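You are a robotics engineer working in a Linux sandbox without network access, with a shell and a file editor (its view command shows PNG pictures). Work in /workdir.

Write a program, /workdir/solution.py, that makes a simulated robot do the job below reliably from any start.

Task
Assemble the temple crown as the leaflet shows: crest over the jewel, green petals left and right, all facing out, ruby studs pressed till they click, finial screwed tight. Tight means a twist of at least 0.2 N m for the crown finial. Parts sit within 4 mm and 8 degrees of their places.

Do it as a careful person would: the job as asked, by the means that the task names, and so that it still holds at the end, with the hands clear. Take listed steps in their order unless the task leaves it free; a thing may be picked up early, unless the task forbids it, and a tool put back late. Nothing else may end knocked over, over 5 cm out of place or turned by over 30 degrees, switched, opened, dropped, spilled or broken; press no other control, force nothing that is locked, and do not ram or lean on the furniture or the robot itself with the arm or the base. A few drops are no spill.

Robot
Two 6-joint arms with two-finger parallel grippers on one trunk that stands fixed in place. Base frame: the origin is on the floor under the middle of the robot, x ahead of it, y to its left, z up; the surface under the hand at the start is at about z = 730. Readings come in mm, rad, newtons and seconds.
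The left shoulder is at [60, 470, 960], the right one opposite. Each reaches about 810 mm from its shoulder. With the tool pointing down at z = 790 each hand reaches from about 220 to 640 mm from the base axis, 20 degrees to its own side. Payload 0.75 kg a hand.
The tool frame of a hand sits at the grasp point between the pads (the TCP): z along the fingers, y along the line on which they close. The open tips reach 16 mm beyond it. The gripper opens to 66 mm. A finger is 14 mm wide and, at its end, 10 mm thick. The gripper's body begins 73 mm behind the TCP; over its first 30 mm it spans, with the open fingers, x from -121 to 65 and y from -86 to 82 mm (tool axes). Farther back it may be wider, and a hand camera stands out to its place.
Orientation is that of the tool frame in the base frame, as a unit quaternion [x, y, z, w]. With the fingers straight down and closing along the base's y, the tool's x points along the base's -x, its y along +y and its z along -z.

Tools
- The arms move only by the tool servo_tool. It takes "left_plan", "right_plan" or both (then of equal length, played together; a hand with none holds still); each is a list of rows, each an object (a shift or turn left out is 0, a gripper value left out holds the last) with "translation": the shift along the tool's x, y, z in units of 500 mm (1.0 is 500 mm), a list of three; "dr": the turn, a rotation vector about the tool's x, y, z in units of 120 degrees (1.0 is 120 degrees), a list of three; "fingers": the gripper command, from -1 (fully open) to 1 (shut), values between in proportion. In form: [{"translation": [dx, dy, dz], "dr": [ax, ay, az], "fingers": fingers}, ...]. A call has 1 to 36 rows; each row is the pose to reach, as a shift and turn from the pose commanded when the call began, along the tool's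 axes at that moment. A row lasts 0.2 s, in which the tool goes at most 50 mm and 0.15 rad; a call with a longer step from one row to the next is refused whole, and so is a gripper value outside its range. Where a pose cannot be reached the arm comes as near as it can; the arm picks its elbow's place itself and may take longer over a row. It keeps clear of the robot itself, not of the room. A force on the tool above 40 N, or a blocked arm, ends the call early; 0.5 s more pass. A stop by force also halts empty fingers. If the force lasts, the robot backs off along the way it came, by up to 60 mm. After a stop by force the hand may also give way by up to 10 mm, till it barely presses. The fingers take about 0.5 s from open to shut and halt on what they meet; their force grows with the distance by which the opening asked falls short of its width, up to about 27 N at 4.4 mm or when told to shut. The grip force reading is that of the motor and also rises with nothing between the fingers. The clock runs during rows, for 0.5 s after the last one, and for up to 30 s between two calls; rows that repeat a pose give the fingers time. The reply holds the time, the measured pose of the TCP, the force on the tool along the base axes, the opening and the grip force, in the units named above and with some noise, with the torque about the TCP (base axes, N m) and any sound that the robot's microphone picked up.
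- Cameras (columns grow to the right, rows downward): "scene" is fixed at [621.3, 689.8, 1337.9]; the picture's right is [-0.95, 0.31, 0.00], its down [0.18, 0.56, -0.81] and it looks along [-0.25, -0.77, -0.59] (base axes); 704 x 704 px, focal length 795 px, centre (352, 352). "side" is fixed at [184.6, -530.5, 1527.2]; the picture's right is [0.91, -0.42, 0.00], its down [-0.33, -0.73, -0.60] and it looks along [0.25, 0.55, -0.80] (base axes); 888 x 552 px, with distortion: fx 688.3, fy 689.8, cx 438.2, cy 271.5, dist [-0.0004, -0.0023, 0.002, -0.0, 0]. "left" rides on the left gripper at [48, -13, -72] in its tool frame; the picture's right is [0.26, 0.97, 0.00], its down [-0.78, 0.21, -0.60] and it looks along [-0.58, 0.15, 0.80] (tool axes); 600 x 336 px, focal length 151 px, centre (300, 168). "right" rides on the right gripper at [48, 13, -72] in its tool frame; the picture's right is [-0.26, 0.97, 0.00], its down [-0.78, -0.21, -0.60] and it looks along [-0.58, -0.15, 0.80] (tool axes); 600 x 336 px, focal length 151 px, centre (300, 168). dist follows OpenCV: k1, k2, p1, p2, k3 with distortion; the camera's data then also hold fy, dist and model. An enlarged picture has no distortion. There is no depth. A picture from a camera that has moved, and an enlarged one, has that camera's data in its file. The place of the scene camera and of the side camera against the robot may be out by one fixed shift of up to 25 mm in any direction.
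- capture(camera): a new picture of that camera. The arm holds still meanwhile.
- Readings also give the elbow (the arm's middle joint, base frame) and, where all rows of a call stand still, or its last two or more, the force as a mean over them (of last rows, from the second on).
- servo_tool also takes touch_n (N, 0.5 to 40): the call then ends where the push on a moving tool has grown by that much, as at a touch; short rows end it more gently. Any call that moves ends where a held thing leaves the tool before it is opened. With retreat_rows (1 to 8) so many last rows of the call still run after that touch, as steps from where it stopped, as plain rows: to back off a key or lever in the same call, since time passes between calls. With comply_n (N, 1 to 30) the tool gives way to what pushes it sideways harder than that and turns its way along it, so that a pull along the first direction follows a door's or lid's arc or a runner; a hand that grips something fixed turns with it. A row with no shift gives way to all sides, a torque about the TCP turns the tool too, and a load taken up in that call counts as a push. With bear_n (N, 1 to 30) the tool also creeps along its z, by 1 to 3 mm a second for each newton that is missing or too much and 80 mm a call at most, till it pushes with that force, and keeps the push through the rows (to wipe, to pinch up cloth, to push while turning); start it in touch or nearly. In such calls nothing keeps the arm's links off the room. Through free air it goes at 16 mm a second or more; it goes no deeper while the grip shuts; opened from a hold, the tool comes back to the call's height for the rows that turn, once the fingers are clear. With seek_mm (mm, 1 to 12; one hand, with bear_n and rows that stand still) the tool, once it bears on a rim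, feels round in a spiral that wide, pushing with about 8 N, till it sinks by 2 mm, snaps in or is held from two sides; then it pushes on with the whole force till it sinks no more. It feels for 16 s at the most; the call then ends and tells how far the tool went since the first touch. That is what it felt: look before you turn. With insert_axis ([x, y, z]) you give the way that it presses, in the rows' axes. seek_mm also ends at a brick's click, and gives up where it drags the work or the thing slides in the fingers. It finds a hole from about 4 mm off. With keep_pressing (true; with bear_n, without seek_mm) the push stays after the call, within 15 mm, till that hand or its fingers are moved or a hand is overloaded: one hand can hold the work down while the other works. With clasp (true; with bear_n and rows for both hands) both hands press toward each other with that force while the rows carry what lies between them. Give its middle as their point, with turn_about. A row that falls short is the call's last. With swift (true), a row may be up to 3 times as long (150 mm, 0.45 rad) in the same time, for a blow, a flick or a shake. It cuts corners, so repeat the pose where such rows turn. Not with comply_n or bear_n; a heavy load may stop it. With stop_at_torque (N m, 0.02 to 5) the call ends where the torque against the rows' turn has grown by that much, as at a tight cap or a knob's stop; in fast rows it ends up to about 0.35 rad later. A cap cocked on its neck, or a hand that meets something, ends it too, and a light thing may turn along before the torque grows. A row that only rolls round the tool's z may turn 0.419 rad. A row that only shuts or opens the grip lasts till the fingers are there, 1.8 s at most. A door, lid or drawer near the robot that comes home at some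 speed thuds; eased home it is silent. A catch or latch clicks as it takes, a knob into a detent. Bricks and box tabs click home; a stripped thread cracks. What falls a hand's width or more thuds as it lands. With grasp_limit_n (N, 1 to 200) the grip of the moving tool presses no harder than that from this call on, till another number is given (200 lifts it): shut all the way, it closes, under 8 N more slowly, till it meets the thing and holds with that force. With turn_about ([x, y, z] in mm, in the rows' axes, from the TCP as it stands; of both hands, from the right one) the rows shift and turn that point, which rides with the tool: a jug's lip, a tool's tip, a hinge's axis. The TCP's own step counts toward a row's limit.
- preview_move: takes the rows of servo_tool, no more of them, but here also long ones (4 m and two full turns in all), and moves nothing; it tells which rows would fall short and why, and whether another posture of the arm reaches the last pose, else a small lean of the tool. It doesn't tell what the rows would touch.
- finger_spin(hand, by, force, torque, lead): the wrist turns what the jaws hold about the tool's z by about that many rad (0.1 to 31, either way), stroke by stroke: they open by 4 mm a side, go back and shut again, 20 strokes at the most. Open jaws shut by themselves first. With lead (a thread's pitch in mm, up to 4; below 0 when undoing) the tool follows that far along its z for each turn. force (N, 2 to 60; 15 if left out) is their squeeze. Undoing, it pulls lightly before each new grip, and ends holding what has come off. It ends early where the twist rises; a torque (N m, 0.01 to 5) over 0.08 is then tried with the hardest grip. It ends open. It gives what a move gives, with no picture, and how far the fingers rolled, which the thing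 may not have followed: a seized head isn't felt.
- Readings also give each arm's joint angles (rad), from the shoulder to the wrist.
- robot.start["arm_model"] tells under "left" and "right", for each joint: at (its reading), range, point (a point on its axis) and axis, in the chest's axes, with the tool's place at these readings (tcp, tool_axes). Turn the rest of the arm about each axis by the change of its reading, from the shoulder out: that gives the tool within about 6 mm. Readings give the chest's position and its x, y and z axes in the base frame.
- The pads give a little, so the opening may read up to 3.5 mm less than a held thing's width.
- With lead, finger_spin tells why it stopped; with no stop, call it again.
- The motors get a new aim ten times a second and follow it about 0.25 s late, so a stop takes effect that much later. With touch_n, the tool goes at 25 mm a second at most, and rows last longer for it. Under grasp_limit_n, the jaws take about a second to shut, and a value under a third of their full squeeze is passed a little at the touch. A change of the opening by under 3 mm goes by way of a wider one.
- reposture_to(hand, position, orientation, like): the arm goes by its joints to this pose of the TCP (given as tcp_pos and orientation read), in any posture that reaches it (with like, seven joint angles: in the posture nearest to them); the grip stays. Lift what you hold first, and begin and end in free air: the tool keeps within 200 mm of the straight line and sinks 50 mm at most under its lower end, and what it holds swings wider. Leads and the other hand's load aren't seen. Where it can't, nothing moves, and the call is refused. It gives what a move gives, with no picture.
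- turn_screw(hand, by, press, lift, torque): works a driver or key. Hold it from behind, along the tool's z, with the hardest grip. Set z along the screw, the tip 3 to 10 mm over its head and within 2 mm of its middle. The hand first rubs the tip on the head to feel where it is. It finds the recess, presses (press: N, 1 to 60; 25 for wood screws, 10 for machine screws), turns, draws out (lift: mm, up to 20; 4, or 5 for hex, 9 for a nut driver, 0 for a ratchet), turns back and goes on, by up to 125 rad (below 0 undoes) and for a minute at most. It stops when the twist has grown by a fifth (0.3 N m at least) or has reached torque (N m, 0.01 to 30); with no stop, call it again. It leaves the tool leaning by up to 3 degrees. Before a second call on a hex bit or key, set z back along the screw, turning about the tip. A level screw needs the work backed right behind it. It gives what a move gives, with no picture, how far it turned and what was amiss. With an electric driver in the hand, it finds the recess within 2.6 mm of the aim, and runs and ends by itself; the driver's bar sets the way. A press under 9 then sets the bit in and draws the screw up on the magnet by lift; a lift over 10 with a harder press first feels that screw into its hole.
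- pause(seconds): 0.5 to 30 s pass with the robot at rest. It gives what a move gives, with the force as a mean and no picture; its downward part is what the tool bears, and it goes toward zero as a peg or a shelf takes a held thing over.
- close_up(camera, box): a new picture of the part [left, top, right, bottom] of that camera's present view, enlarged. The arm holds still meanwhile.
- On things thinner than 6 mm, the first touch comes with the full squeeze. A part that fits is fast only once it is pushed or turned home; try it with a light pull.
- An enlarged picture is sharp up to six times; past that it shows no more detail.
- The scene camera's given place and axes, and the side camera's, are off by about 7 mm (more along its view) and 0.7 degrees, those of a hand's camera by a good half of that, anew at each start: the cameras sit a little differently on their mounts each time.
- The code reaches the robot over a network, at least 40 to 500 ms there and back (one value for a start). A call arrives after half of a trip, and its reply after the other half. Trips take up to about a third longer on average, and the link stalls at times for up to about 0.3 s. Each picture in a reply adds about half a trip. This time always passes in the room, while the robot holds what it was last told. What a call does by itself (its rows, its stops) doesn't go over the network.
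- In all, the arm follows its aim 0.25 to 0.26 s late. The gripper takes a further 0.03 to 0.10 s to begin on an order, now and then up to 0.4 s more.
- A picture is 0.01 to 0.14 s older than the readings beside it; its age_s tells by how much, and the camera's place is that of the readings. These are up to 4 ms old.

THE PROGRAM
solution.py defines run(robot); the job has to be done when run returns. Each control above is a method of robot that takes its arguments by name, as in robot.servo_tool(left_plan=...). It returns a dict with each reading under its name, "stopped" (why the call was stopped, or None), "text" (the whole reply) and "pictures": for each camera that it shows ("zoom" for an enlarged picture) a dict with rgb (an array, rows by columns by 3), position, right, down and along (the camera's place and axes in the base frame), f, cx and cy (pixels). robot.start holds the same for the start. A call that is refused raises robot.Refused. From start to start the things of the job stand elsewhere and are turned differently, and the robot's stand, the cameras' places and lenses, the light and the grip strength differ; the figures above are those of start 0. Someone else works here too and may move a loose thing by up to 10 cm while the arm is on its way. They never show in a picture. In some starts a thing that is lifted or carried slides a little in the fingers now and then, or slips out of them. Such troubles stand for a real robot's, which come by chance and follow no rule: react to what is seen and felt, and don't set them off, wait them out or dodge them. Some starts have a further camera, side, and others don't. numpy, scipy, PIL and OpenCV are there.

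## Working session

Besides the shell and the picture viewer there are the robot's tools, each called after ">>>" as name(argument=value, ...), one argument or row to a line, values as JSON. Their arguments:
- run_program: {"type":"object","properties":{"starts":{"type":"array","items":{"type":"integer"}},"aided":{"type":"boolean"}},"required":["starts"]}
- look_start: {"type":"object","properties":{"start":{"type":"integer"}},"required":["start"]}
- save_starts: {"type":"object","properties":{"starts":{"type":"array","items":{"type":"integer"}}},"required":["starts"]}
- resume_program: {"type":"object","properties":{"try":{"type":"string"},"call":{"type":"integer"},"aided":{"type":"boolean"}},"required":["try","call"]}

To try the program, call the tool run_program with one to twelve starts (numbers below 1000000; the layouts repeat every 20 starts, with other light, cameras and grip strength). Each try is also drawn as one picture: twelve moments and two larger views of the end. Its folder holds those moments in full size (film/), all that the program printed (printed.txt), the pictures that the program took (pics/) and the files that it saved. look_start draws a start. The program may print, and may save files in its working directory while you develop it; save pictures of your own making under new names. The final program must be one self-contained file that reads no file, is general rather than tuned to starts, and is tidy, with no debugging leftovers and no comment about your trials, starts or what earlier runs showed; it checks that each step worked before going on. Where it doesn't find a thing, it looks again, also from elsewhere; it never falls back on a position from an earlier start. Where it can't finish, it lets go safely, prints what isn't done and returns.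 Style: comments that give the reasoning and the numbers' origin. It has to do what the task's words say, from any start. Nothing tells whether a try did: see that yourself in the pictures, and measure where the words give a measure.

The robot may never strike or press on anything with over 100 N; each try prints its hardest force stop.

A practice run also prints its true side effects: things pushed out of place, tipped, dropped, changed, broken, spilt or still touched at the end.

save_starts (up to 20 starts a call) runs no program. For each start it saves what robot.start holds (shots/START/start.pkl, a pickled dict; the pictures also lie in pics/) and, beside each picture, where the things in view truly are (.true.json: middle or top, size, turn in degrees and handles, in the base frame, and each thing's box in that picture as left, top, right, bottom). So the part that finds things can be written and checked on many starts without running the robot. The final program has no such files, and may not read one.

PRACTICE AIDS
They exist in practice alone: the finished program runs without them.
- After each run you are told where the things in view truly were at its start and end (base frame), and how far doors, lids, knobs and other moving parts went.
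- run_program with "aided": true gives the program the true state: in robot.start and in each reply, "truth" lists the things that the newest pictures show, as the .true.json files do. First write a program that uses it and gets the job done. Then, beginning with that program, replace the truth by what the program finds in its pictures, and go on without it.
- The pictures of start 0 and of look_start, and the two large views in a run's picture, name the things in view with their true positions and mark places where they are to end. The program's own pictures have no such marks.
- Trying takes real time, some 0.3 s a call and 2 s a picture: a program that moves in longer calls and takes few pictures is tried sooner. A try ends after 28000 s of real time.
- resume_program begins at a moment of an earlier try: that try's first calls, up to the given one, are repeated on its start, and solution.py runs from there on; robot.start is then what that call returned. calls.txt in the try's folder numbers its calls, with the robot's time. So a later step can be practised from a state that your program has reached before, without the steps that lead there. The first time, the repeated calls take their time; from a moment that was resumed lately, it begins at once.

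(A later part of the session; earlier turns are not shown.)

```bash
cd /workdir; python3 -c "
import json,glob
for i in range(20):
    th={}
    for f in glob.glob(f'shots/{i}/pics/*.true.json'):
        for t in json.load(open(f))['things']:
            th[(t['name'],tuple(t['centre']))]=t
    print('==',i,'; '.join(f\"{k[0]} {[int(x) for x in k[1]]} t{int(t['tilt'])}\" for k,t in sorted(th.items()) if 'stud' not in k[0] and 'red petal' not in k[0] and 'halo' not in k[0] ))
"
cat > solution.py <<'E'
import numpy as np, pickle
def run(robot):
    print(robot.start.get('truth'))
    p=robot.start['pictures']
    for cam,box in [('side',[520,0,850,350]),('side',[590,0,750,130]),('side',[680,60,840,190]),('side',[530,80,690,210]),('side',[600,140,760,270]),('side',[560,190,740,340]),('side',[700,140,860,270]),('side',[350,230,490,350]),('side',[400,340,580,550]),('side',[600,320,720,460]),('side',[460,150,580,320]),
                    ('scene',[280,240,420,410]),('scene',[280,385,400,495]),('scene',[170,330,290,450]),('scene',[180,470,320,590]),('scene',[320,590,410,670]),('scene',[510,540,610,630])]:
        r=robot.close_up(camera=cam,box=box)
        print(r['text'], {k:(v.shape if hasattr(v,'shape') and k=='rgb' else v) for k,v in r['pictures']['zoom'].items()})
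E
```

```text
== 0 beaded ring [535, 222, 751] t0; gold crest [492, -186, 791] t0; green petal [342, -246, 780] t0; green petal [412, -316, 780] t0; round tier [314, 336, 761] t0; small tier [493, 327, 758] t0; wide tier [447, 105, 773] t0
== 1 beaded ring [491, 304, 751] t0; gold crest [442, -136, 791] t0; green petal [292, -196, 780] t0; green petal [362, -266, 780] t0; round tier [412, 263, 761] t0; small tier [429, 443, 743] t180; wide tier [347, 150, 773] t0
== 2 beaded ring [596, 191, 751] t0; gold crest [492, -186, 791] t0; green petal [342, -246, 780] t0; green petal [412, -316, 780] t0; round tier [370, 220, 761] t0; small tier [411, 414, 743] t180; wide tier [405, 122, 773] t0
== 3 beaded ring [549, 115, 751] t0; gold crest [442, -136, 791] t0; green petal [292, -196, 780] t0; green petal [362, -266, 780] t0; round tier [467, 379, 761] t0; small tier [562, -84, 758] t0; wide tier [314, 192, 773] t0
== 4 beaded ring [496, 217, 751] t0; gold crest [492, -186, 791] t0; green petal [342, -246, 780] t0; green petal [412, -316, 780] t0; round tier [313, 204, 761] t0; small tier [590, 75, 758] t0; wide tier [487, 337, 773] t0
== 5 beaded ring [400, 243, 751] t0; gold crest [442, -236, 791] t0; green petal [292, -296, 780] t0; green petal [362, -366, 780] t0; round tier [402, 324, 746] t0; small tier [539, 180, 758] t0; wide tier [315, 70, 773] t0
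== 6 beaded ring [388, 331, 751] t0; gold crest [492, -136, 791] t0; green petal [342, -196, 780] t0; green petal [412, -266, 780] t0; round tier [315, 299, 761] t0; small tier [547, -69, 758] t0; wide tier [366, 161, 773] t0
== 7 beaded ring [373, 417, 737] t0; gold crest [442, -136, 791] t0; green petal [292, -196, 780] t0; green petal [362, -266, 780] t0; round tier [492, 354, 761] t0; small tier [429, 238, 758] t0; wide tier [319, 177, 773] t0
== 8 beaded ring [427, 362, 744] t24; gold crest [492, -186, 791] t0; green petal [342, -246, 780] t0; green petal [412, -316, 780] t0; round tier [523, 336, 761] t0; small tier [395, 258, 758] t0; wide tier [339, 146, 773] t0
== 9 beaded ring [451, 376, 751] t0; gold crest [442, -136, 791] t0; green petal [292, -196, 780] t0; green petal [362, -266, 780] t0; round tier [309, 346, 761] t0; small tier [535, 298, 758] t0; wide tier [362, 217, 773] t0
== 10 beaded ring [552, 167, 751] t0; gold crest [442, -236, 791] t0; green petal [292, -296, 780] t0; green petal [362, -366, 780] t0; round tier [280, 207, 761] t0; small tier [418, 160, 758] t0; wide tier [377, 315, 769] t15
== 11 beaded ring [424, 389, 751] t0; gold crest [442, -136, 791] t0; green petal [292, -196, 780] t0; green petal [362, -266, 780] t0; round tier [347, 345, 761] t0; small tier [474, 122, 758] t0; wide tier [305, 174, 773] t0
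== 12 beaded ring [572, 146, 751] t0; gold crest [492, -236, 791] t0; green petal [342, -296, 780] t0; green petal [412, -366, 780] t0; round tier [344, 120, 761] t0; small tier [470, 168, 758] t0; wide tier [437, 324, 767] t12
== 13 beaded ring [451, 349, 751] t0; gold crest [442, -136, 791] t0; green petal [292, -196, 780] t0; green petal [362, -266, 780] t0; round tier [344, 357, 761] t0; small tier [410, 137, 758] t0; wide tier [319, 153, 773] t0
== 14 beaded ring [583, 235, 751] t0; gold crest [492, -136, 791] t0; green petal [342, -196, 780] t0; green petal [412, -266, 780] t0; round tier [423, 476, 746] t180; small tier [299, 380, 758] t0; wide tier [381, 284, 773] t0
== 15 beaded ring [581, 157, 751] t0; gold crest [492, -186, 791] t0; green petal [342, -246, 780] t0; green petal [412, -316, 780] t0; round tier [311, 325, 761] t0; small tier [548, 316, 758] t0; wide tier [474, 209, 773] t0
== 16 beaded ring [400, 307, 751] t0; gold crest [442, -136, 791] t0; green petal [292, -196, 780] t0; green petal [362, -266, 780] t0; round tier [301, 150, 761] t0; small tier [391, 465, 743] t180; wide tier [533, 232, 773] t0
== 17 beaded ring [413, 240, 751] t0; gold crest [492, -186, 791] t0; green petal [342, -246, 780] t0; green petal [412, -316, 780] t0; round tier [528, 177, 761] t0; small tier [456, 359, 751] t36; wide tier [334, 118, 773] t0
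== 18 beaded ring [566, -48, 751] t0; gold crest [442, -236, 791] t0; green petal [292, -296, 780] t0; green petal [362, -366, 780] t0; round tier [285, 274, 761] t0; small tier [497, 28, 758] t0; wide tier [301, 48, 773] t0
== 19 beaded ring [447, 161, 751] t0; gold crest [492, -186, 791] t0; green petal [342, -246, 780] t0; green petal [412, -316, 780] t0; round tier [326, 244, 761] t0; small tier [531, 160, 758] t0; wide tier [344, 129, 773] t0
```

>>> run_program(
  starts=[0],
  aided=true,
)

```text
start 0: the program ran to its end; ended at 2 s after 17 calls; force stops 0; side effects: none; picture: runs/002_start0/film.png
truly, at the start (base frame, mm): red petal middle [342.0, -176.0, 780.0], turned -90.0 degrees; green petal middle [342.0, -246.0, 780.0], turned -90.0 degrees; red petal middle [342.0, -316.0, 780.0], turned -90.0 degrees; red petal middle [412.0, -176.0, 780.0], turned -90.0 degrees; red petal middle [412.0, -246.0, 780.0], turned -90.0 degrees; green petal middle [412.0, -316.0, 780.0], turned -90.0 degrees; gold crest middle [492.0, -186.0, 791.0], turned -90.0 degrees; halo middle [567.0, -301.0, 828.0], turned -90.0 degrees; wide tier middle [447.0, 105.0, 773.0], turned -7.0 degrees; round tier middle [314.0, 336.0, 761.0], turned 153.0 degrees; beaded ring middle [535.0, 222.0, 751.0], turned 102.0 degrees; small tier middle [493.0, 327.0, 758.0], turned 6.0 degrees; ruby stud middle [522.0, 24.0, 760.0], turned -90.0 degrees; ruby stud middle [522.0, -26.0, 760.0], turned -90.0 degrees; ruby stud middle [522.0, -76.0, 760.0], turned -90.0 degrees; ruby stud middle [572.0, 24.0, 760.0], turned -90.0 degrees
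truly, at the end (base frame, mm): red petal middle [342.0, -176.0, 780.0], turned -90.0 degrees; green petal middle [342.0, -246.0, 780.0], turned -90.0 degrees; red petal middle [342.0, -316.0, 780.0], turned -90.0 degrees; red petal middle [412.0, -176.0, 780.0], turned -90.0 degrees; red petal middle [412.0, -246.0, 780.0], turned -90.0 degrees; green petal middle [412.0, -316.0, 780.0], turned -90.0 degrees; gold crest middle [492.0, -186.0, 791.0], turned -90.0 degrees; halo middle [567.0, -301.0, 828.0], turned -90.0 degrees; wide tier middle [447.0, 105.0, 773.0], turned -7.0 degrees; round tier middle [314.0, 336.0, 761.0], turned 153.0 degrees; beaded ring middle [535.0, 222.0, 751.0], turned 102.0 degrees; small tier middle [493.0, 327.0, 758.0], turned 6.0 degrees; ruby stud middle [522.0, 24.0, 760.0], turned -90.0 degrees; ruby stud middle [522.0, -26.0, 760.0], turned -90.0 degrees; ruby stud middle [522.0, -76.0, 760.0], turned -90.0 degrees; ruby stud middle [572.0, 24.0, 760.0], turned -90.0 degrees
3, 'cx': 307.7, 'cy': -179.6, 'age_s': 0.032, 'rgb': (549, 888, 3)}
3.94 times; it has an f, cx and cy of its own {'position': array([ 184.6, -530.5, 1527.2]), 'right': array([ 0.9091, -0.4165,  0.    ]), 'down': array([-0.3325, -0.7257, -0.6023]), 'along': array([ 0.2509,  0.5476, -0.7983]), 'f': 2709.3, 'cx': -428.7, 'cy': -189.5, 'age_s': 0.032, 'rgb': (549, 888, 3)}
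3.24 times; it has an f, cx and cy of its own {'position': array([ 184.6, -530.5, 1527.2]), 'right': array([ 0.9091, -0.4165,  0.    ]), 'down': array([-0.3325, -0.7257, -0.6023]), 'along': array([ 0.2509,  0.5476, -0.7983]), 'f': 2227.5, 'cx': 179.1, 'cy': 392.7, 'age_s': 0.051, 'rgb': (549, 888, 3)}
4.14 times; it has an f, cx and cy of its own {'position': array([ 621.3,  689.8, 1337.9]), 'right': array([-0.9503,  0.3113,  0.    ]), 'down': array([ 0.1844,  0.563 , -0.8056]), 'along': array([-0.2507, -0.7656, -0.5925]), 'f': 3290.5, 'cx': 360.3, 'cy': 463.8, 'age_s': 0.025, 'rgb': (704, 704, 3)}
5.87 times; it has an f, cx and cy of its own {'position': array([ 621.3,  689.8, 1337.9]), 'right': array([-0.9503,  0.3113,  0.    ]), 'down': array([ 0.1844,  0.563 , -0.8056]), 'along': array([-0.2507, -0.7656, -0.5925]), 'f': 4661.5, 'cx': 422.4, 'cy': -164.3, 'age_s': 0.035, 'rgb': (704, 704, 3)}
5.87 times; it has an f, cx and cy of its own {'position': array([ 621.3,  689.8, 1337.9]), 'right': array([-0.9503,  0.3113,  0.    ]), 'down': array([ 0.1844,  0.563 , -0.8056]), 'along': array([-0.2507, -0.7656, -0.5925]), 'f': 4661.5, 'cx': 1067.7, 'cy': 129.1, 'age_s': 0.044, 'rgb': (704, 704, 3)}
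5.03 times; it has an f, cx and cy of its own {'position': array([ 621.3,  689.8, 1337.9]), 'right': array([-0.9503,  0.3113,  0.    ]), 'down': array([ 0.1844,  0.563 , -0.8056]), 'along': array([-0.2507, -0.7656, -0.5925]), 'f': 3995.6, 'cx': 864.9, 'cy': -543.1, 'age_s': 0.02, 'rgb': (704, 704, 3)}
7.82 times; it has an f, cx and cy of its own {'position': array([ 621.3,  689.8, 1337.9]), 'right': array([-0.9503,  0.3113,  0.    ]), 'down': array([ 0.1844,  0.563 , -0.8056]), 'along': array([-0.2507, -0.7656, -0.5925]), 'f': 6215.4, 'cx': 250.3, 'cy': -1822.6, 'age_s': 0.04, 'rgb': (704, 704, 3)}
7.04 times; it has an f, cx and cy of its own {'position': array([ 621.3,  689.8, 1337.9]), 'right': array([-0.9503,  0.3113,  0.    ]), 'down': array([ 0.1844,  0.563 , -0.8056]), 'along': array([-0.2507, -0.7656, -0.5925]), 'f': 5593.8, 'cx': -1112.3, 'cy': -1288.3, 'age_s': 0.04, 'rgb': (704, 704, 3)}
```

```bash
cd /workdir; ls -R runs | head -80; head -c 3000 runs/002_start0/printed.txt; cat runs/002_start0/calls.txt
```

```text
runs:
002_start0

runs/002_start0:
calls.txt
film
film.png
pics
printed.txt
solution.py

runs/002_start0/film:
00_0s.png
01_0s.png
02_0s.png
03_0s.png
04_0s.png
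05_0s.png
06_2s.png
07_2s.png
08_2s.png
09_2s.png
10_2s.png
11_2s.png

runs/002_start0/pics:
000_left.json
000_left.png
000_right.json
000_right.png
000_scene.json
000_scene.png
000_side.json
000_side.png
001_zoom.json
001_zoom.png
002_zoom.json
002_zoom.png
003_zoom.json
003_zoom.png
004_zoom.json
004_zoom.png
005_zoom.json
005_zoom.png
006_zoom.json
006_zoom.png
007_zoom.json
007_zoom.png
008_zoom.json
008_zoom.png
009_zoom.json
009_zoom.png
010_zoom.json
010_zoom.png
011_zoom.json
011_zoom.png
012_zoom.json
012_zoom.png
013_zoom.json
013_zoom.png
014_zoom.json
014_zoom.png
015_zoom.json
015_zoom.png
016_zoom.json
016_zoom.png
017_zoom.json
017_zoom.png
[{'name': 'red petal', 'centre': [342.0, -176.0, 780.0], 'size': [36.0, 4.0, 61.0], 'yaw': -90.0, 'tilt': 0, 'foot_top_z': [750.0, 811.0]}, {'name': 'green petal', 'centre': [342.0, -246.0, 780.0], 'size': [36.0, 4.0, 61.0], 'yaw': -90.0, 'tilt': 0, 'foot_top_z': [750.0, 811.0]}, {'name': 'red petal', 'centre': [342.0, -316.0, 780.0], 'size': [36.0, 4.0, 61.0], 'yaw': -90.0, 'tilt': 0, 'foot_top_z': [750.0, 811.0]}, {'name': 'red petal', 'centre': [412.0, -176.0, 780.0], 'size': [36.0, 4.0, 61.0], 'yaw': -90.0, 'tilt': 0, 'foot_top_z': [750.0, 811.0]}, {'name': 'red petal', 'centre': [412.0, -246.0, 780.0], 'size': [36.0, 4.0, 61.0], 'yaw': -90.0, 'tilt': 0, 'foot_top_z': [750.0, 811.0]}, {'name': 'green petal', 'centre': [412.0, -316.0, 780.0], 'size': [36.0, 4.0, 61.0], 'yaw': -90.0, 'tilt': 0, 'foot_top_z': [750.0, 811.0]}, {'name': 'gold crest', 'centre': [492.0, -186.0, 791.0], 'size': [38.0, 4.0, 83.0], 'yaw': -90.0, 'tilt': 0, 'foot_top_z': [750.0, 833.0]}, {'name': 'halo', 'centre': [567.0, -301.0, 828.0], 'size': [97.0, 4.0, 156.0], 'yaw': -90.0, 'tilt': 0, 'foot_top_z': [750.0, 906.0]}, {'name': 'wide tier', 'centre':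 [447.0, 105.0, 773.0], 'size': [90.0, 90.0, 56.0], 'yaw': -7.0, 'tilt': 0, 'foot_top_z': [745.0, 801.0]}, {'name': 'round tier', 'centre': [314.0, 336.0, 761.0], 'size': [54.0, 54.0, 32.0], 'yaw': 153.0, 'tilt': 0, 'foot_top_z': [745.0, 777.0]}, {'name': 'beaded ring', 'centre': [535.0, 222.0, 751.0], 'size': [42.0, 42.0, 13.0], 'yaw': 102.0, 'tilt': 0, 'foot_top_z': [745.0, 758.0]}, {'name': 'small tier', 'centre': [493.0, 327.0, 758.0], 'size': [39.0, 39.0, 27.0], 'yaw': 6.0, 'tilt': 0, 'foot_top_z': [745.0, 772.0]}, {'name': 'ruby stud', 'centre': [522.0, 24.0, 760.0], 'size': [13.0, 13.0, 20.0], 'yaw': -90.0, 'tilt': 0, 'foot_top_z': [750.0, 770.0]}, {'name': 'ruby stud', 'centre': [522.0, -26.0, 760.0], 'size': [13.0, 13.0, 20.0], 'yaw': -90.0, 'tilt': 0, 'foot_top_z': [750.0, 770.0]}, {'name': 'ruby stud', 'centre': [522.0, -76.0, 760.0], 'size': [13.0, 13.0, 20.0], 'yaw': -90.0, 'tilt': 0, 'foot_top_z': [750.0, 770.0]}, {'name': 'ruby stud', 'centre': [572.0, 24.0, 760.0], 'size': [13.0, 13.0, 20.0], 'yaw': -90.0, 'tilt': 0, 'foot_top_z': [750.0, 770.0]}]
1.57 times; it has an f, cx and cy of its own {'position': array([ 184.6, -530.5, 1527.2]), 'right': array([ 0.9091, -0.4165,  0.    ]), 'down': array([-0.3325, -0.7257, -0.6023]), 'along': array([ 0.2509,  0.5476, -0.7983]), 'f': 1079.0, 'cx': 176.9, 'cy': 426.7, 'age_s': 0.046, 'rgb': (549, 888, 3)}
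4.21 times; it has an f, cx and cy of its own {'position': array([ 184.6, -530.5, 1527.2]), 'right': array([ 0.9091, -0.4165,  0.    ]), 'down': array([-0.3325, -0.7257, -0.6023]), 'along': array([ 0.2509,  0.5476, -0.7983]), 'f': 2897.2, 'cx': -533.4, 'cy': 1144.7, 'age_s': 0.022, 'rgb': (549, 888, 3)}
4.21 times; it has an f, cx and cy of its own {'position': array([ 184.6, -530.5, 1527.2]), 'right': array([ 0.9091, -0.4165,  0.    ]), 'down': array([-0.3325, -0.7251 0.1 s close_up
2 0.2 s close_up
3 0.3 s close_up
4 0.4 s close_up
5 0.6 s close_up
6 0.7 s close_up
7 0.8 s close_up
8 0.9 s close_up
9 1.0 s close_up
10 1.1 s close_up
11 1.2 s close_up
12 1.3 s close_up
13 1.4 s close_up
14 1.5 s close_up
15 1.6 s close_up
16 1.8 s close_up
17 1.9 s close_up
```

View /workdir/runs/002_start0/film.png

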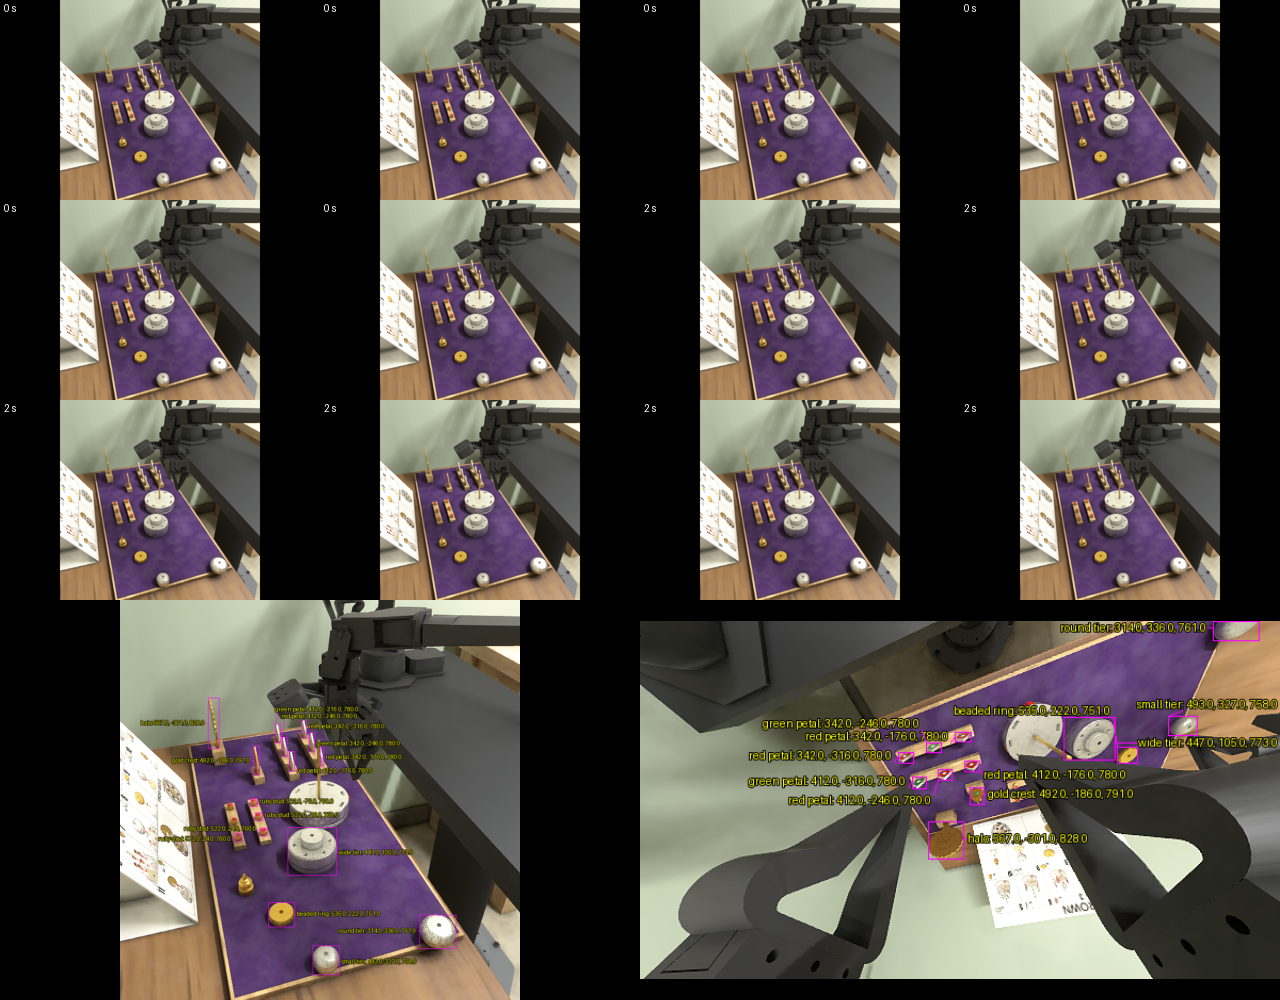

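```bash
cd /workdir; cat > mont.py <<'E'
import sys,cv2,numpy as np
def mont(ims,out,cols=2,w=None,labels=None):
    ims=[cv2.imread(f) if isinstance(f,str) else f for f in ims]
    if w: ims=[cv2.resize(i,(w,int(i.shape[0]*w/i.shape[1])),interpolation=cv2.INTER_AREA if w<i.shape[1] else cv2.INTER_CUBIC) for i in ims]
    H=max(i.shape[0] for i in ims);W=max(i.shape[1] for i in ims)
    rows=(len(ims)+cols-1)//cols
    g=np.zeros((rows*H,cols*W,3),np.uint8)
    for k,i in enumerate(ims):
        i=i.copy()
        if labels: cv2.putText(i,str(labels[k]),(4,16),0,0.55,(0,0,255),2)
        g[k//cols*H:k//cols*H+i.shape[0],k%cols*W:k%cols*W+i.shape[1]]=i
    cv2.imwrite(out,g)
if __name__=='__main__':
    import os
    mont(sys.argv[4:],sys.argv[1],int(sys.argv[2]),int(sys.argv[3]) or None,[os.path.basename(f)[:-4] for f in sys.argv[4:]])
E
P=runs/002_start0/pics; python3 mont.py v/a.png 2 0 $P/00[2-7]_zoom.png;python3 mont.py v/b.png 2 0 $P/00[89]_zoom.png $P/01[01]_zoom.png; python3 mont.py v/c.png 3 600 $P/01[2-7]_zoom.png
```

```text
(no output)
```

View /workdir/v/a.png

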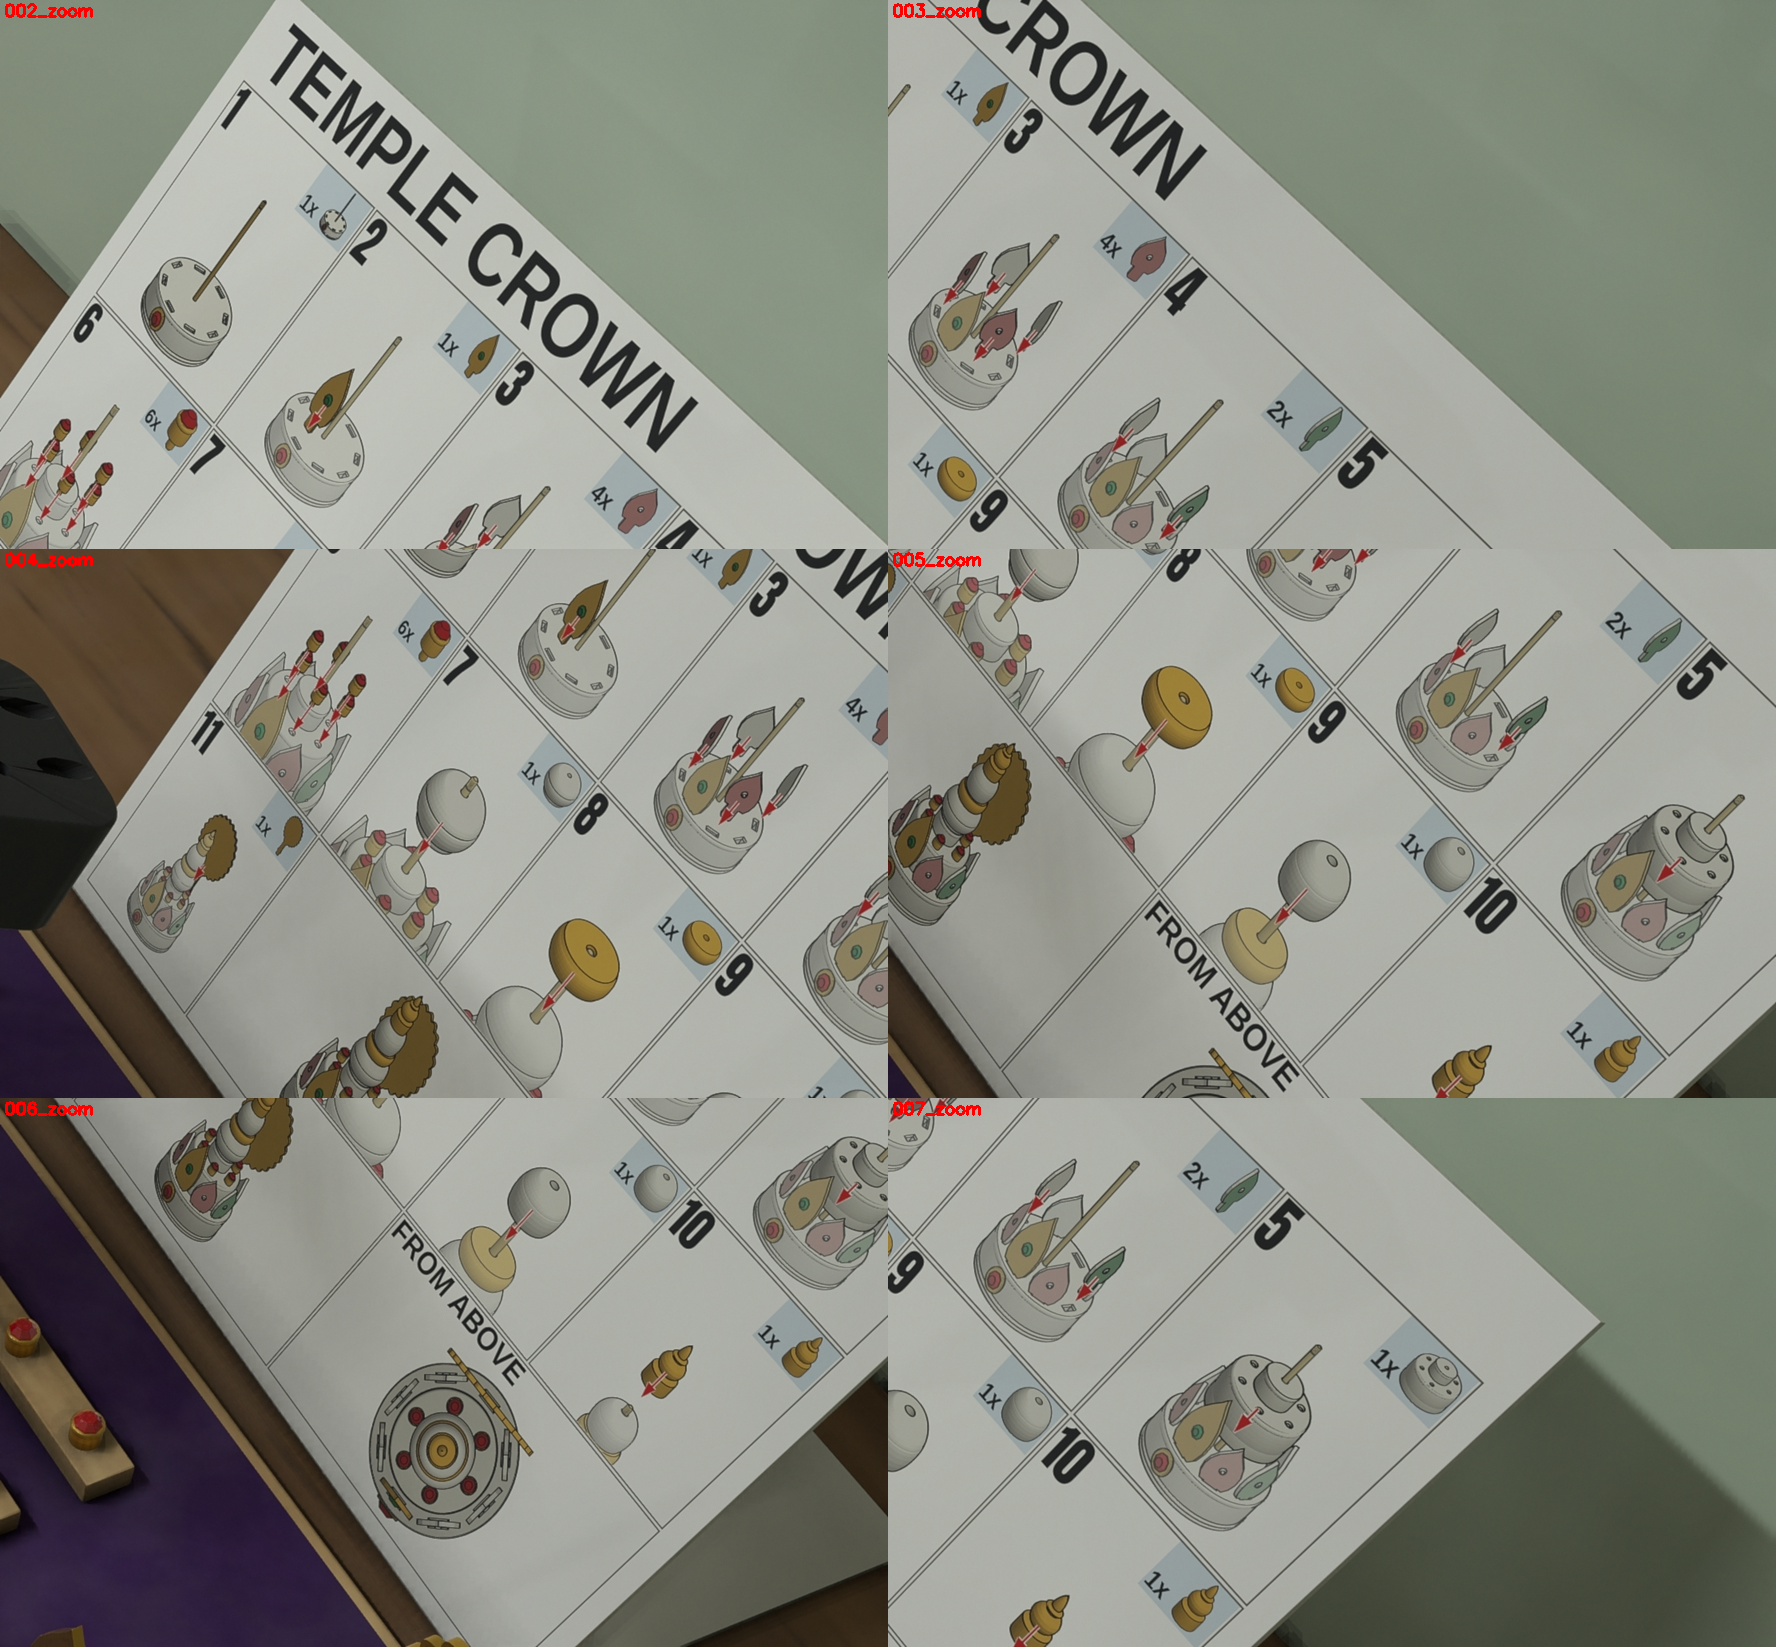

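View /workdir/v/b.png

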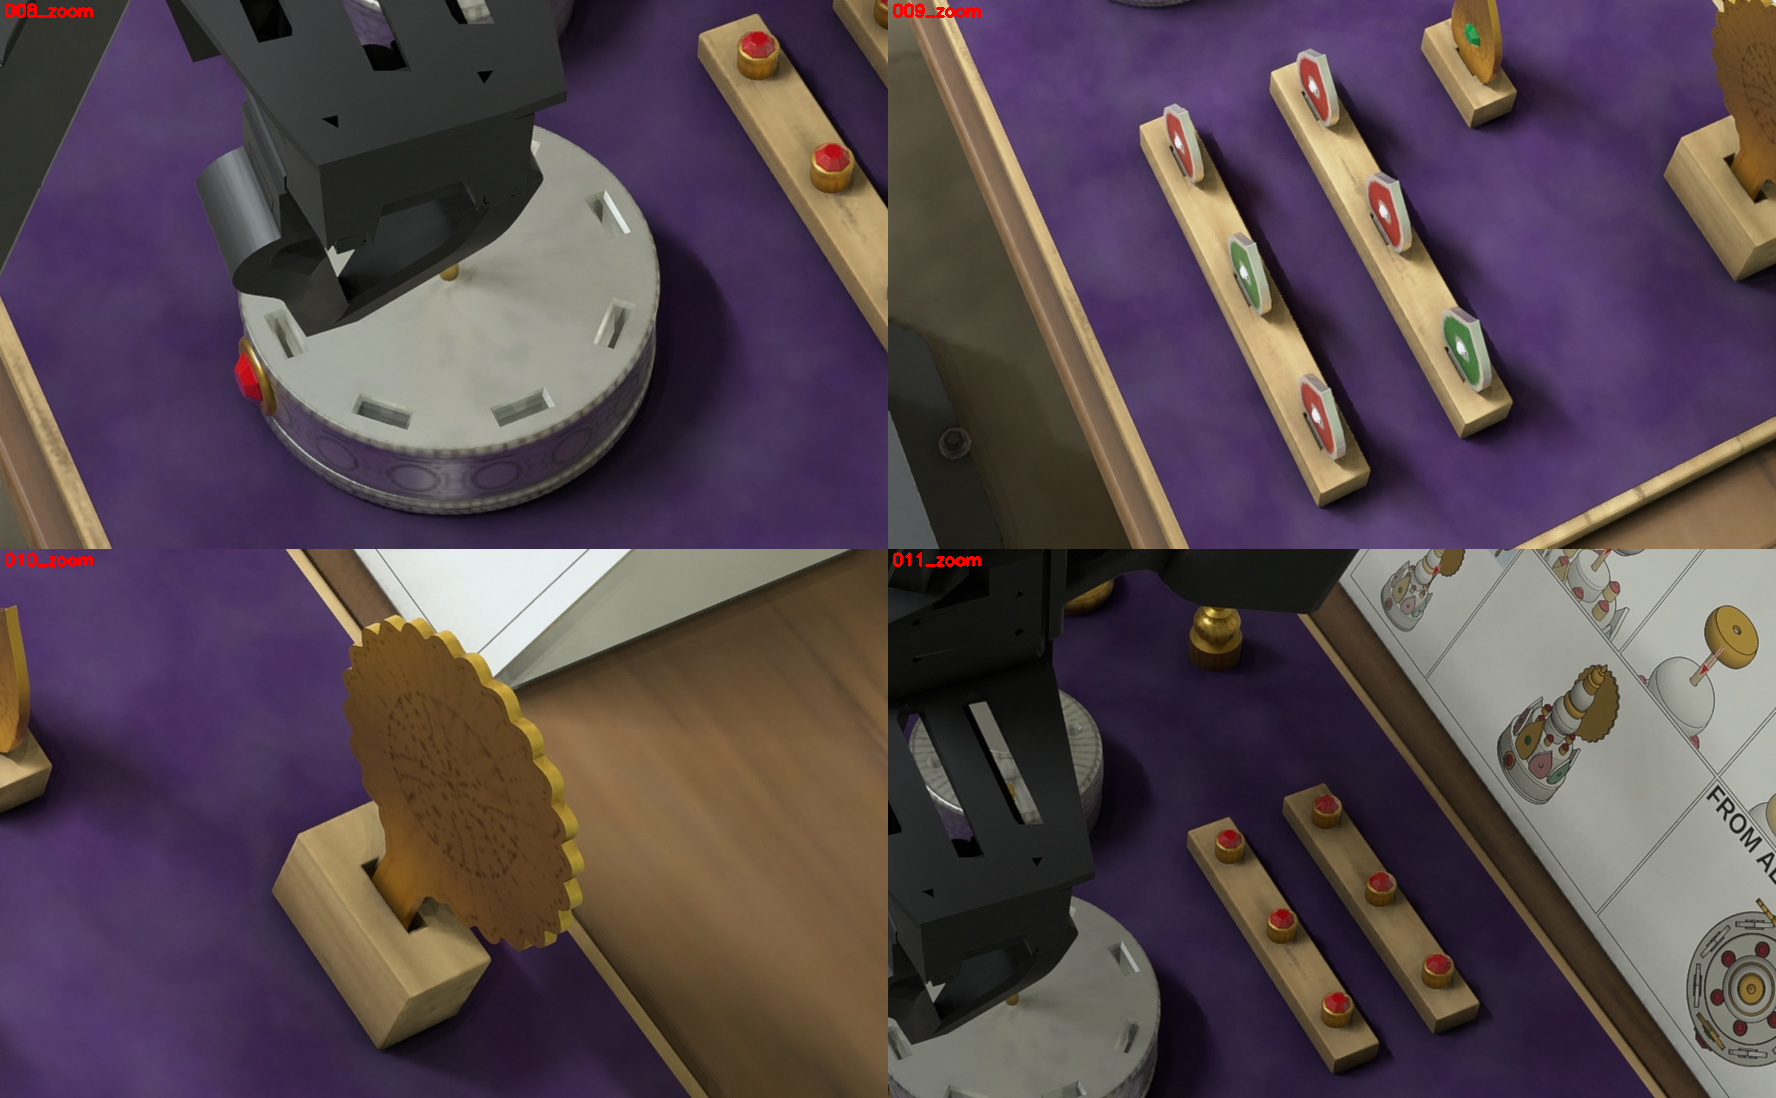

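View /workdir/v/c.png

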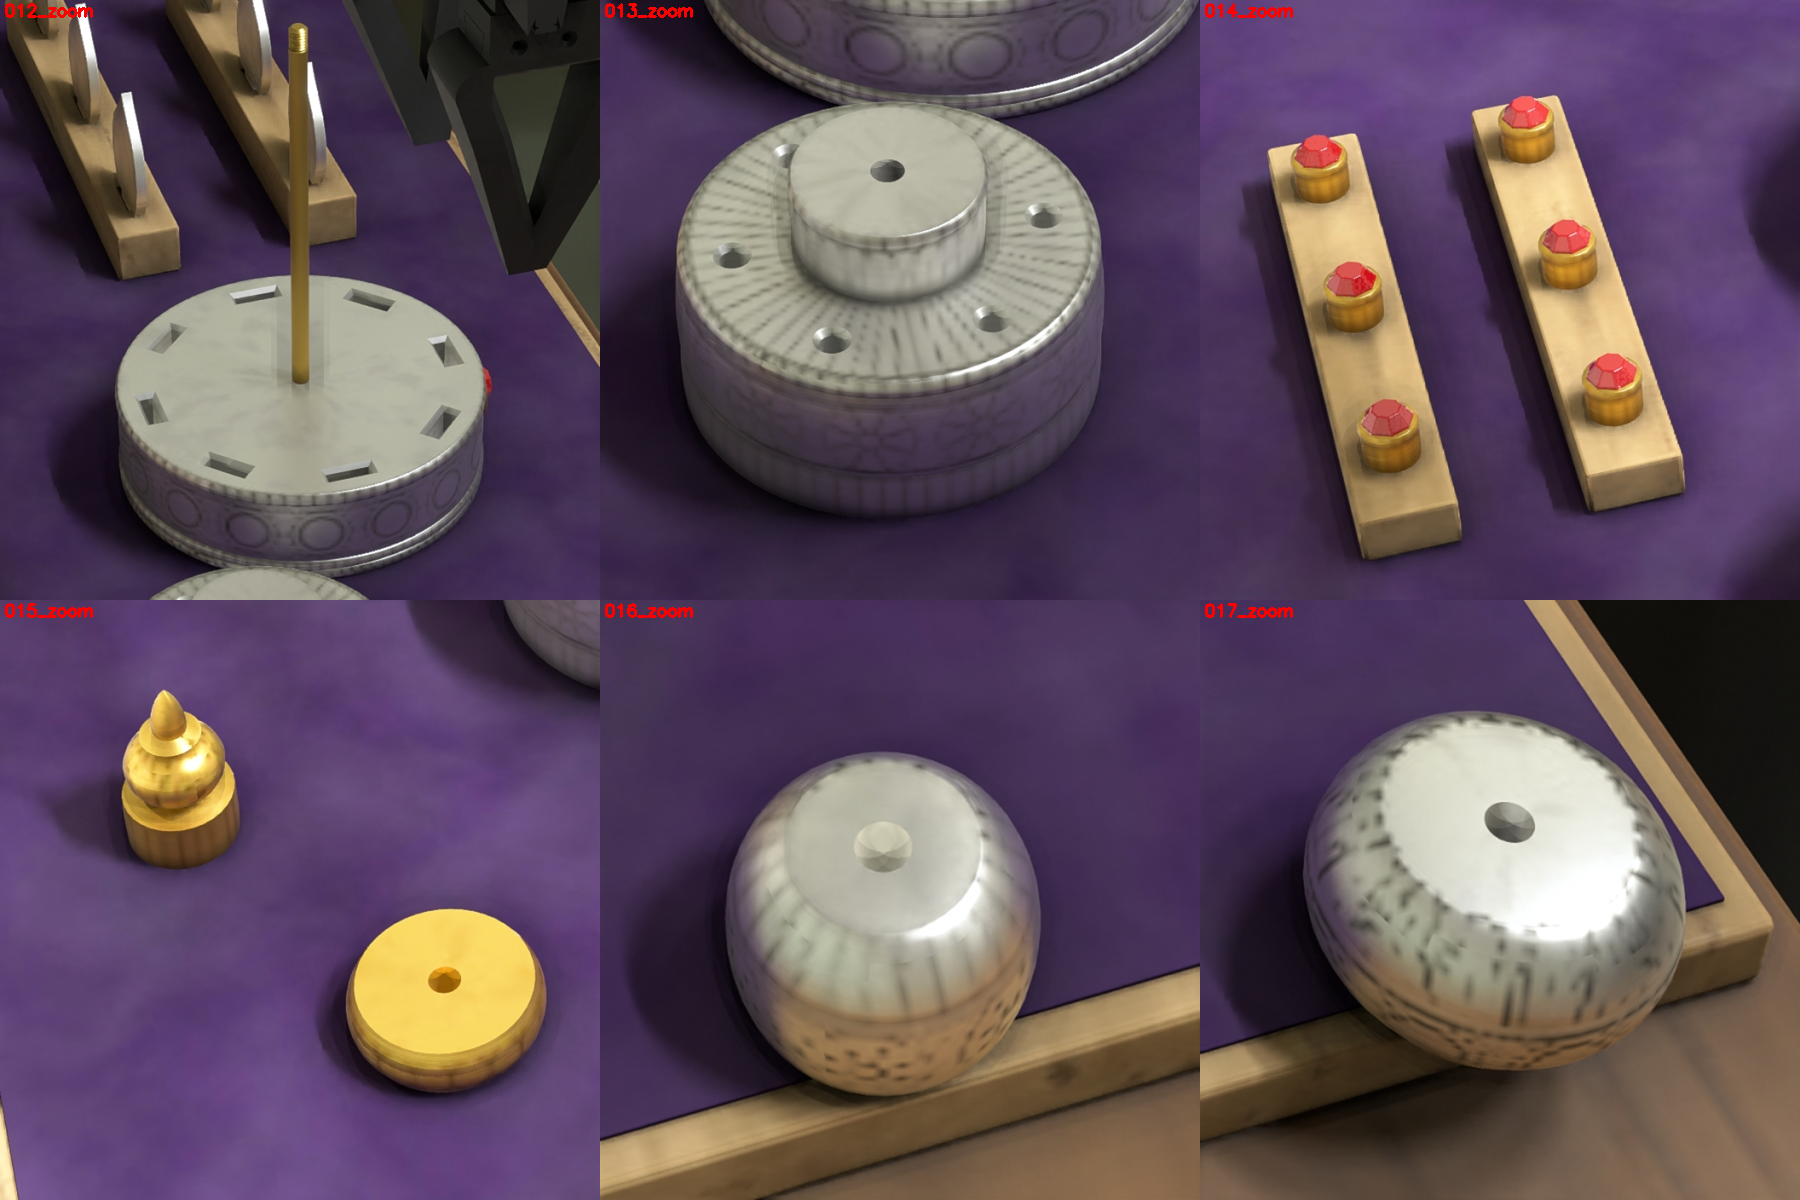

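```bash
cd /workdir
cat > ex.py <<'E'
import numpy as np, pickle, time
from scipy.spatial.transform import Rotation as Rot
def Rz(a): return Rot.from_euler('z',a,degrees=True).as_matrix()
def Ry(a): return Rot.from_euler('y',a,degrees=True).as_matrix()
def Rx(a): return Rot.from_euler('x',a,degrees=True).as_matrix()
DOWN=np.diag([-1.,1,-1])
class Arm:
    def __init__(s,robot,h):
        s.robot=robot;s.h=h;s.r=robot.start;s.read(robot.start);s.cp=s.p.copy();s.cR=s.R.copy()
    def read(s,r):
        s.r=r;s.p=np.array(r[s.h+'_tcp_pos']);s.R=Rot.from_quat(r[s.h+'_orientation']).as_matrix();s.q=np.array(r[s.h+'_joint angles']);s.F=np.array(r[s.h+'_wrist_force'])
    def rows(s,ps,Rs,f=None):
        out=[]
        for p,R in zip(ps,Rs):
            d={'translation':list(s.cR.T@(p-s.cp)/500),'dr':list(Rot.from_matrix(s.cR.T@R).as_rotvec()/np.radians(120))}
            if f is not None:d['fingers']=f
            out.append(d)
        return out
    def go(s,p,R=None,f=None,step=30,hold=0,**k):
        p=np.array(p,float);R=s.cR if R is None else R
        rv=Rot.from_matrix(s.cR.T@R).as_rotvec()
        n=int(max(1,np.ceil(np.linalg.norm(p-s.cp)/step),np.ceil(np.linalg.norm(rv)/0.14)))
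        ts=list(np.arange(1,n+1)/n)+[1]*hold
        ps=[s.cp+(p-s.cp)*t for t in ts];Rs=[s.cR@Rot.from_rotvec(rv*t).as_matrix() for t in ts]
        return s.path(ps,Rs,f,**k)
    def path(s,ps,Rs,f=None,**k):
        r=s.robot.servo_tool(**{s.h+'_plan':s.rows(ps,Rs,f)},**k)
        s.cp=np.array(ps[-1],float);s.cR=Rs[-1];s.read(r);return r
    def show(s,t=''):
        print(t,s.h,'cmd',s.cp.round(1),'err',(s.p-s.cp).round(1),'rot',np.degrees(Rot.from_matrix(s.R@s.cR.T).as_rotvec()).round(2),'F',s.F,'t',s.r['clock'],s.r['stopped'],list(s.r['pictures']))
E
cat ex.py > solution.py; cat >> solution.py <<'E'
def run(robot):
    L=Arm(robot,'left');R=Arm(robot,'right')
    t=time.time()
    r=L.go([300,330,1000],DOWN);L.show();print(r['text']);print(time.time()-t)
    R.go([392,-26,990],DOWN);R.show()
    for cam,box in [('right',[200,50,400,162]),('right',[250,70,350,126])]:
        t=time.time();r=robot.close_up(camera=cam,box=box);print(time.time()-t,r['text'],r.keys())
    t=time.time();r=robot.capture(camera='scene');print(time.time()-t,r['text'],r.keys())
    for k in range(8):
        R.go(R.cp+[1,0,0]);R.show()
    for k in range(8):
        R.go(R.cp+[-1,0,0]);R.show()
    for k in range(5):
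        R.go(R.cp+[0,0,2]);R.show()
    for k in range(5):
        R.go(R.cp+[0,0,-2]);R.show()
    for f in [0,0.8,1,-1]:
        R.go(R.cp,f=f,hold=2);R.show();print(R.r['right_gripper_width'],R.r['right_finger_force'])
        robot.close_up(camera='right',box=[200,110,400,222])
    r=robot.pause(seconds=0.5);print(r['text'])
    r=robot.preview_move(right_plan=[{'translation':[0,0,0.1]}]);print(r)
E
```

```text
(no output)
```

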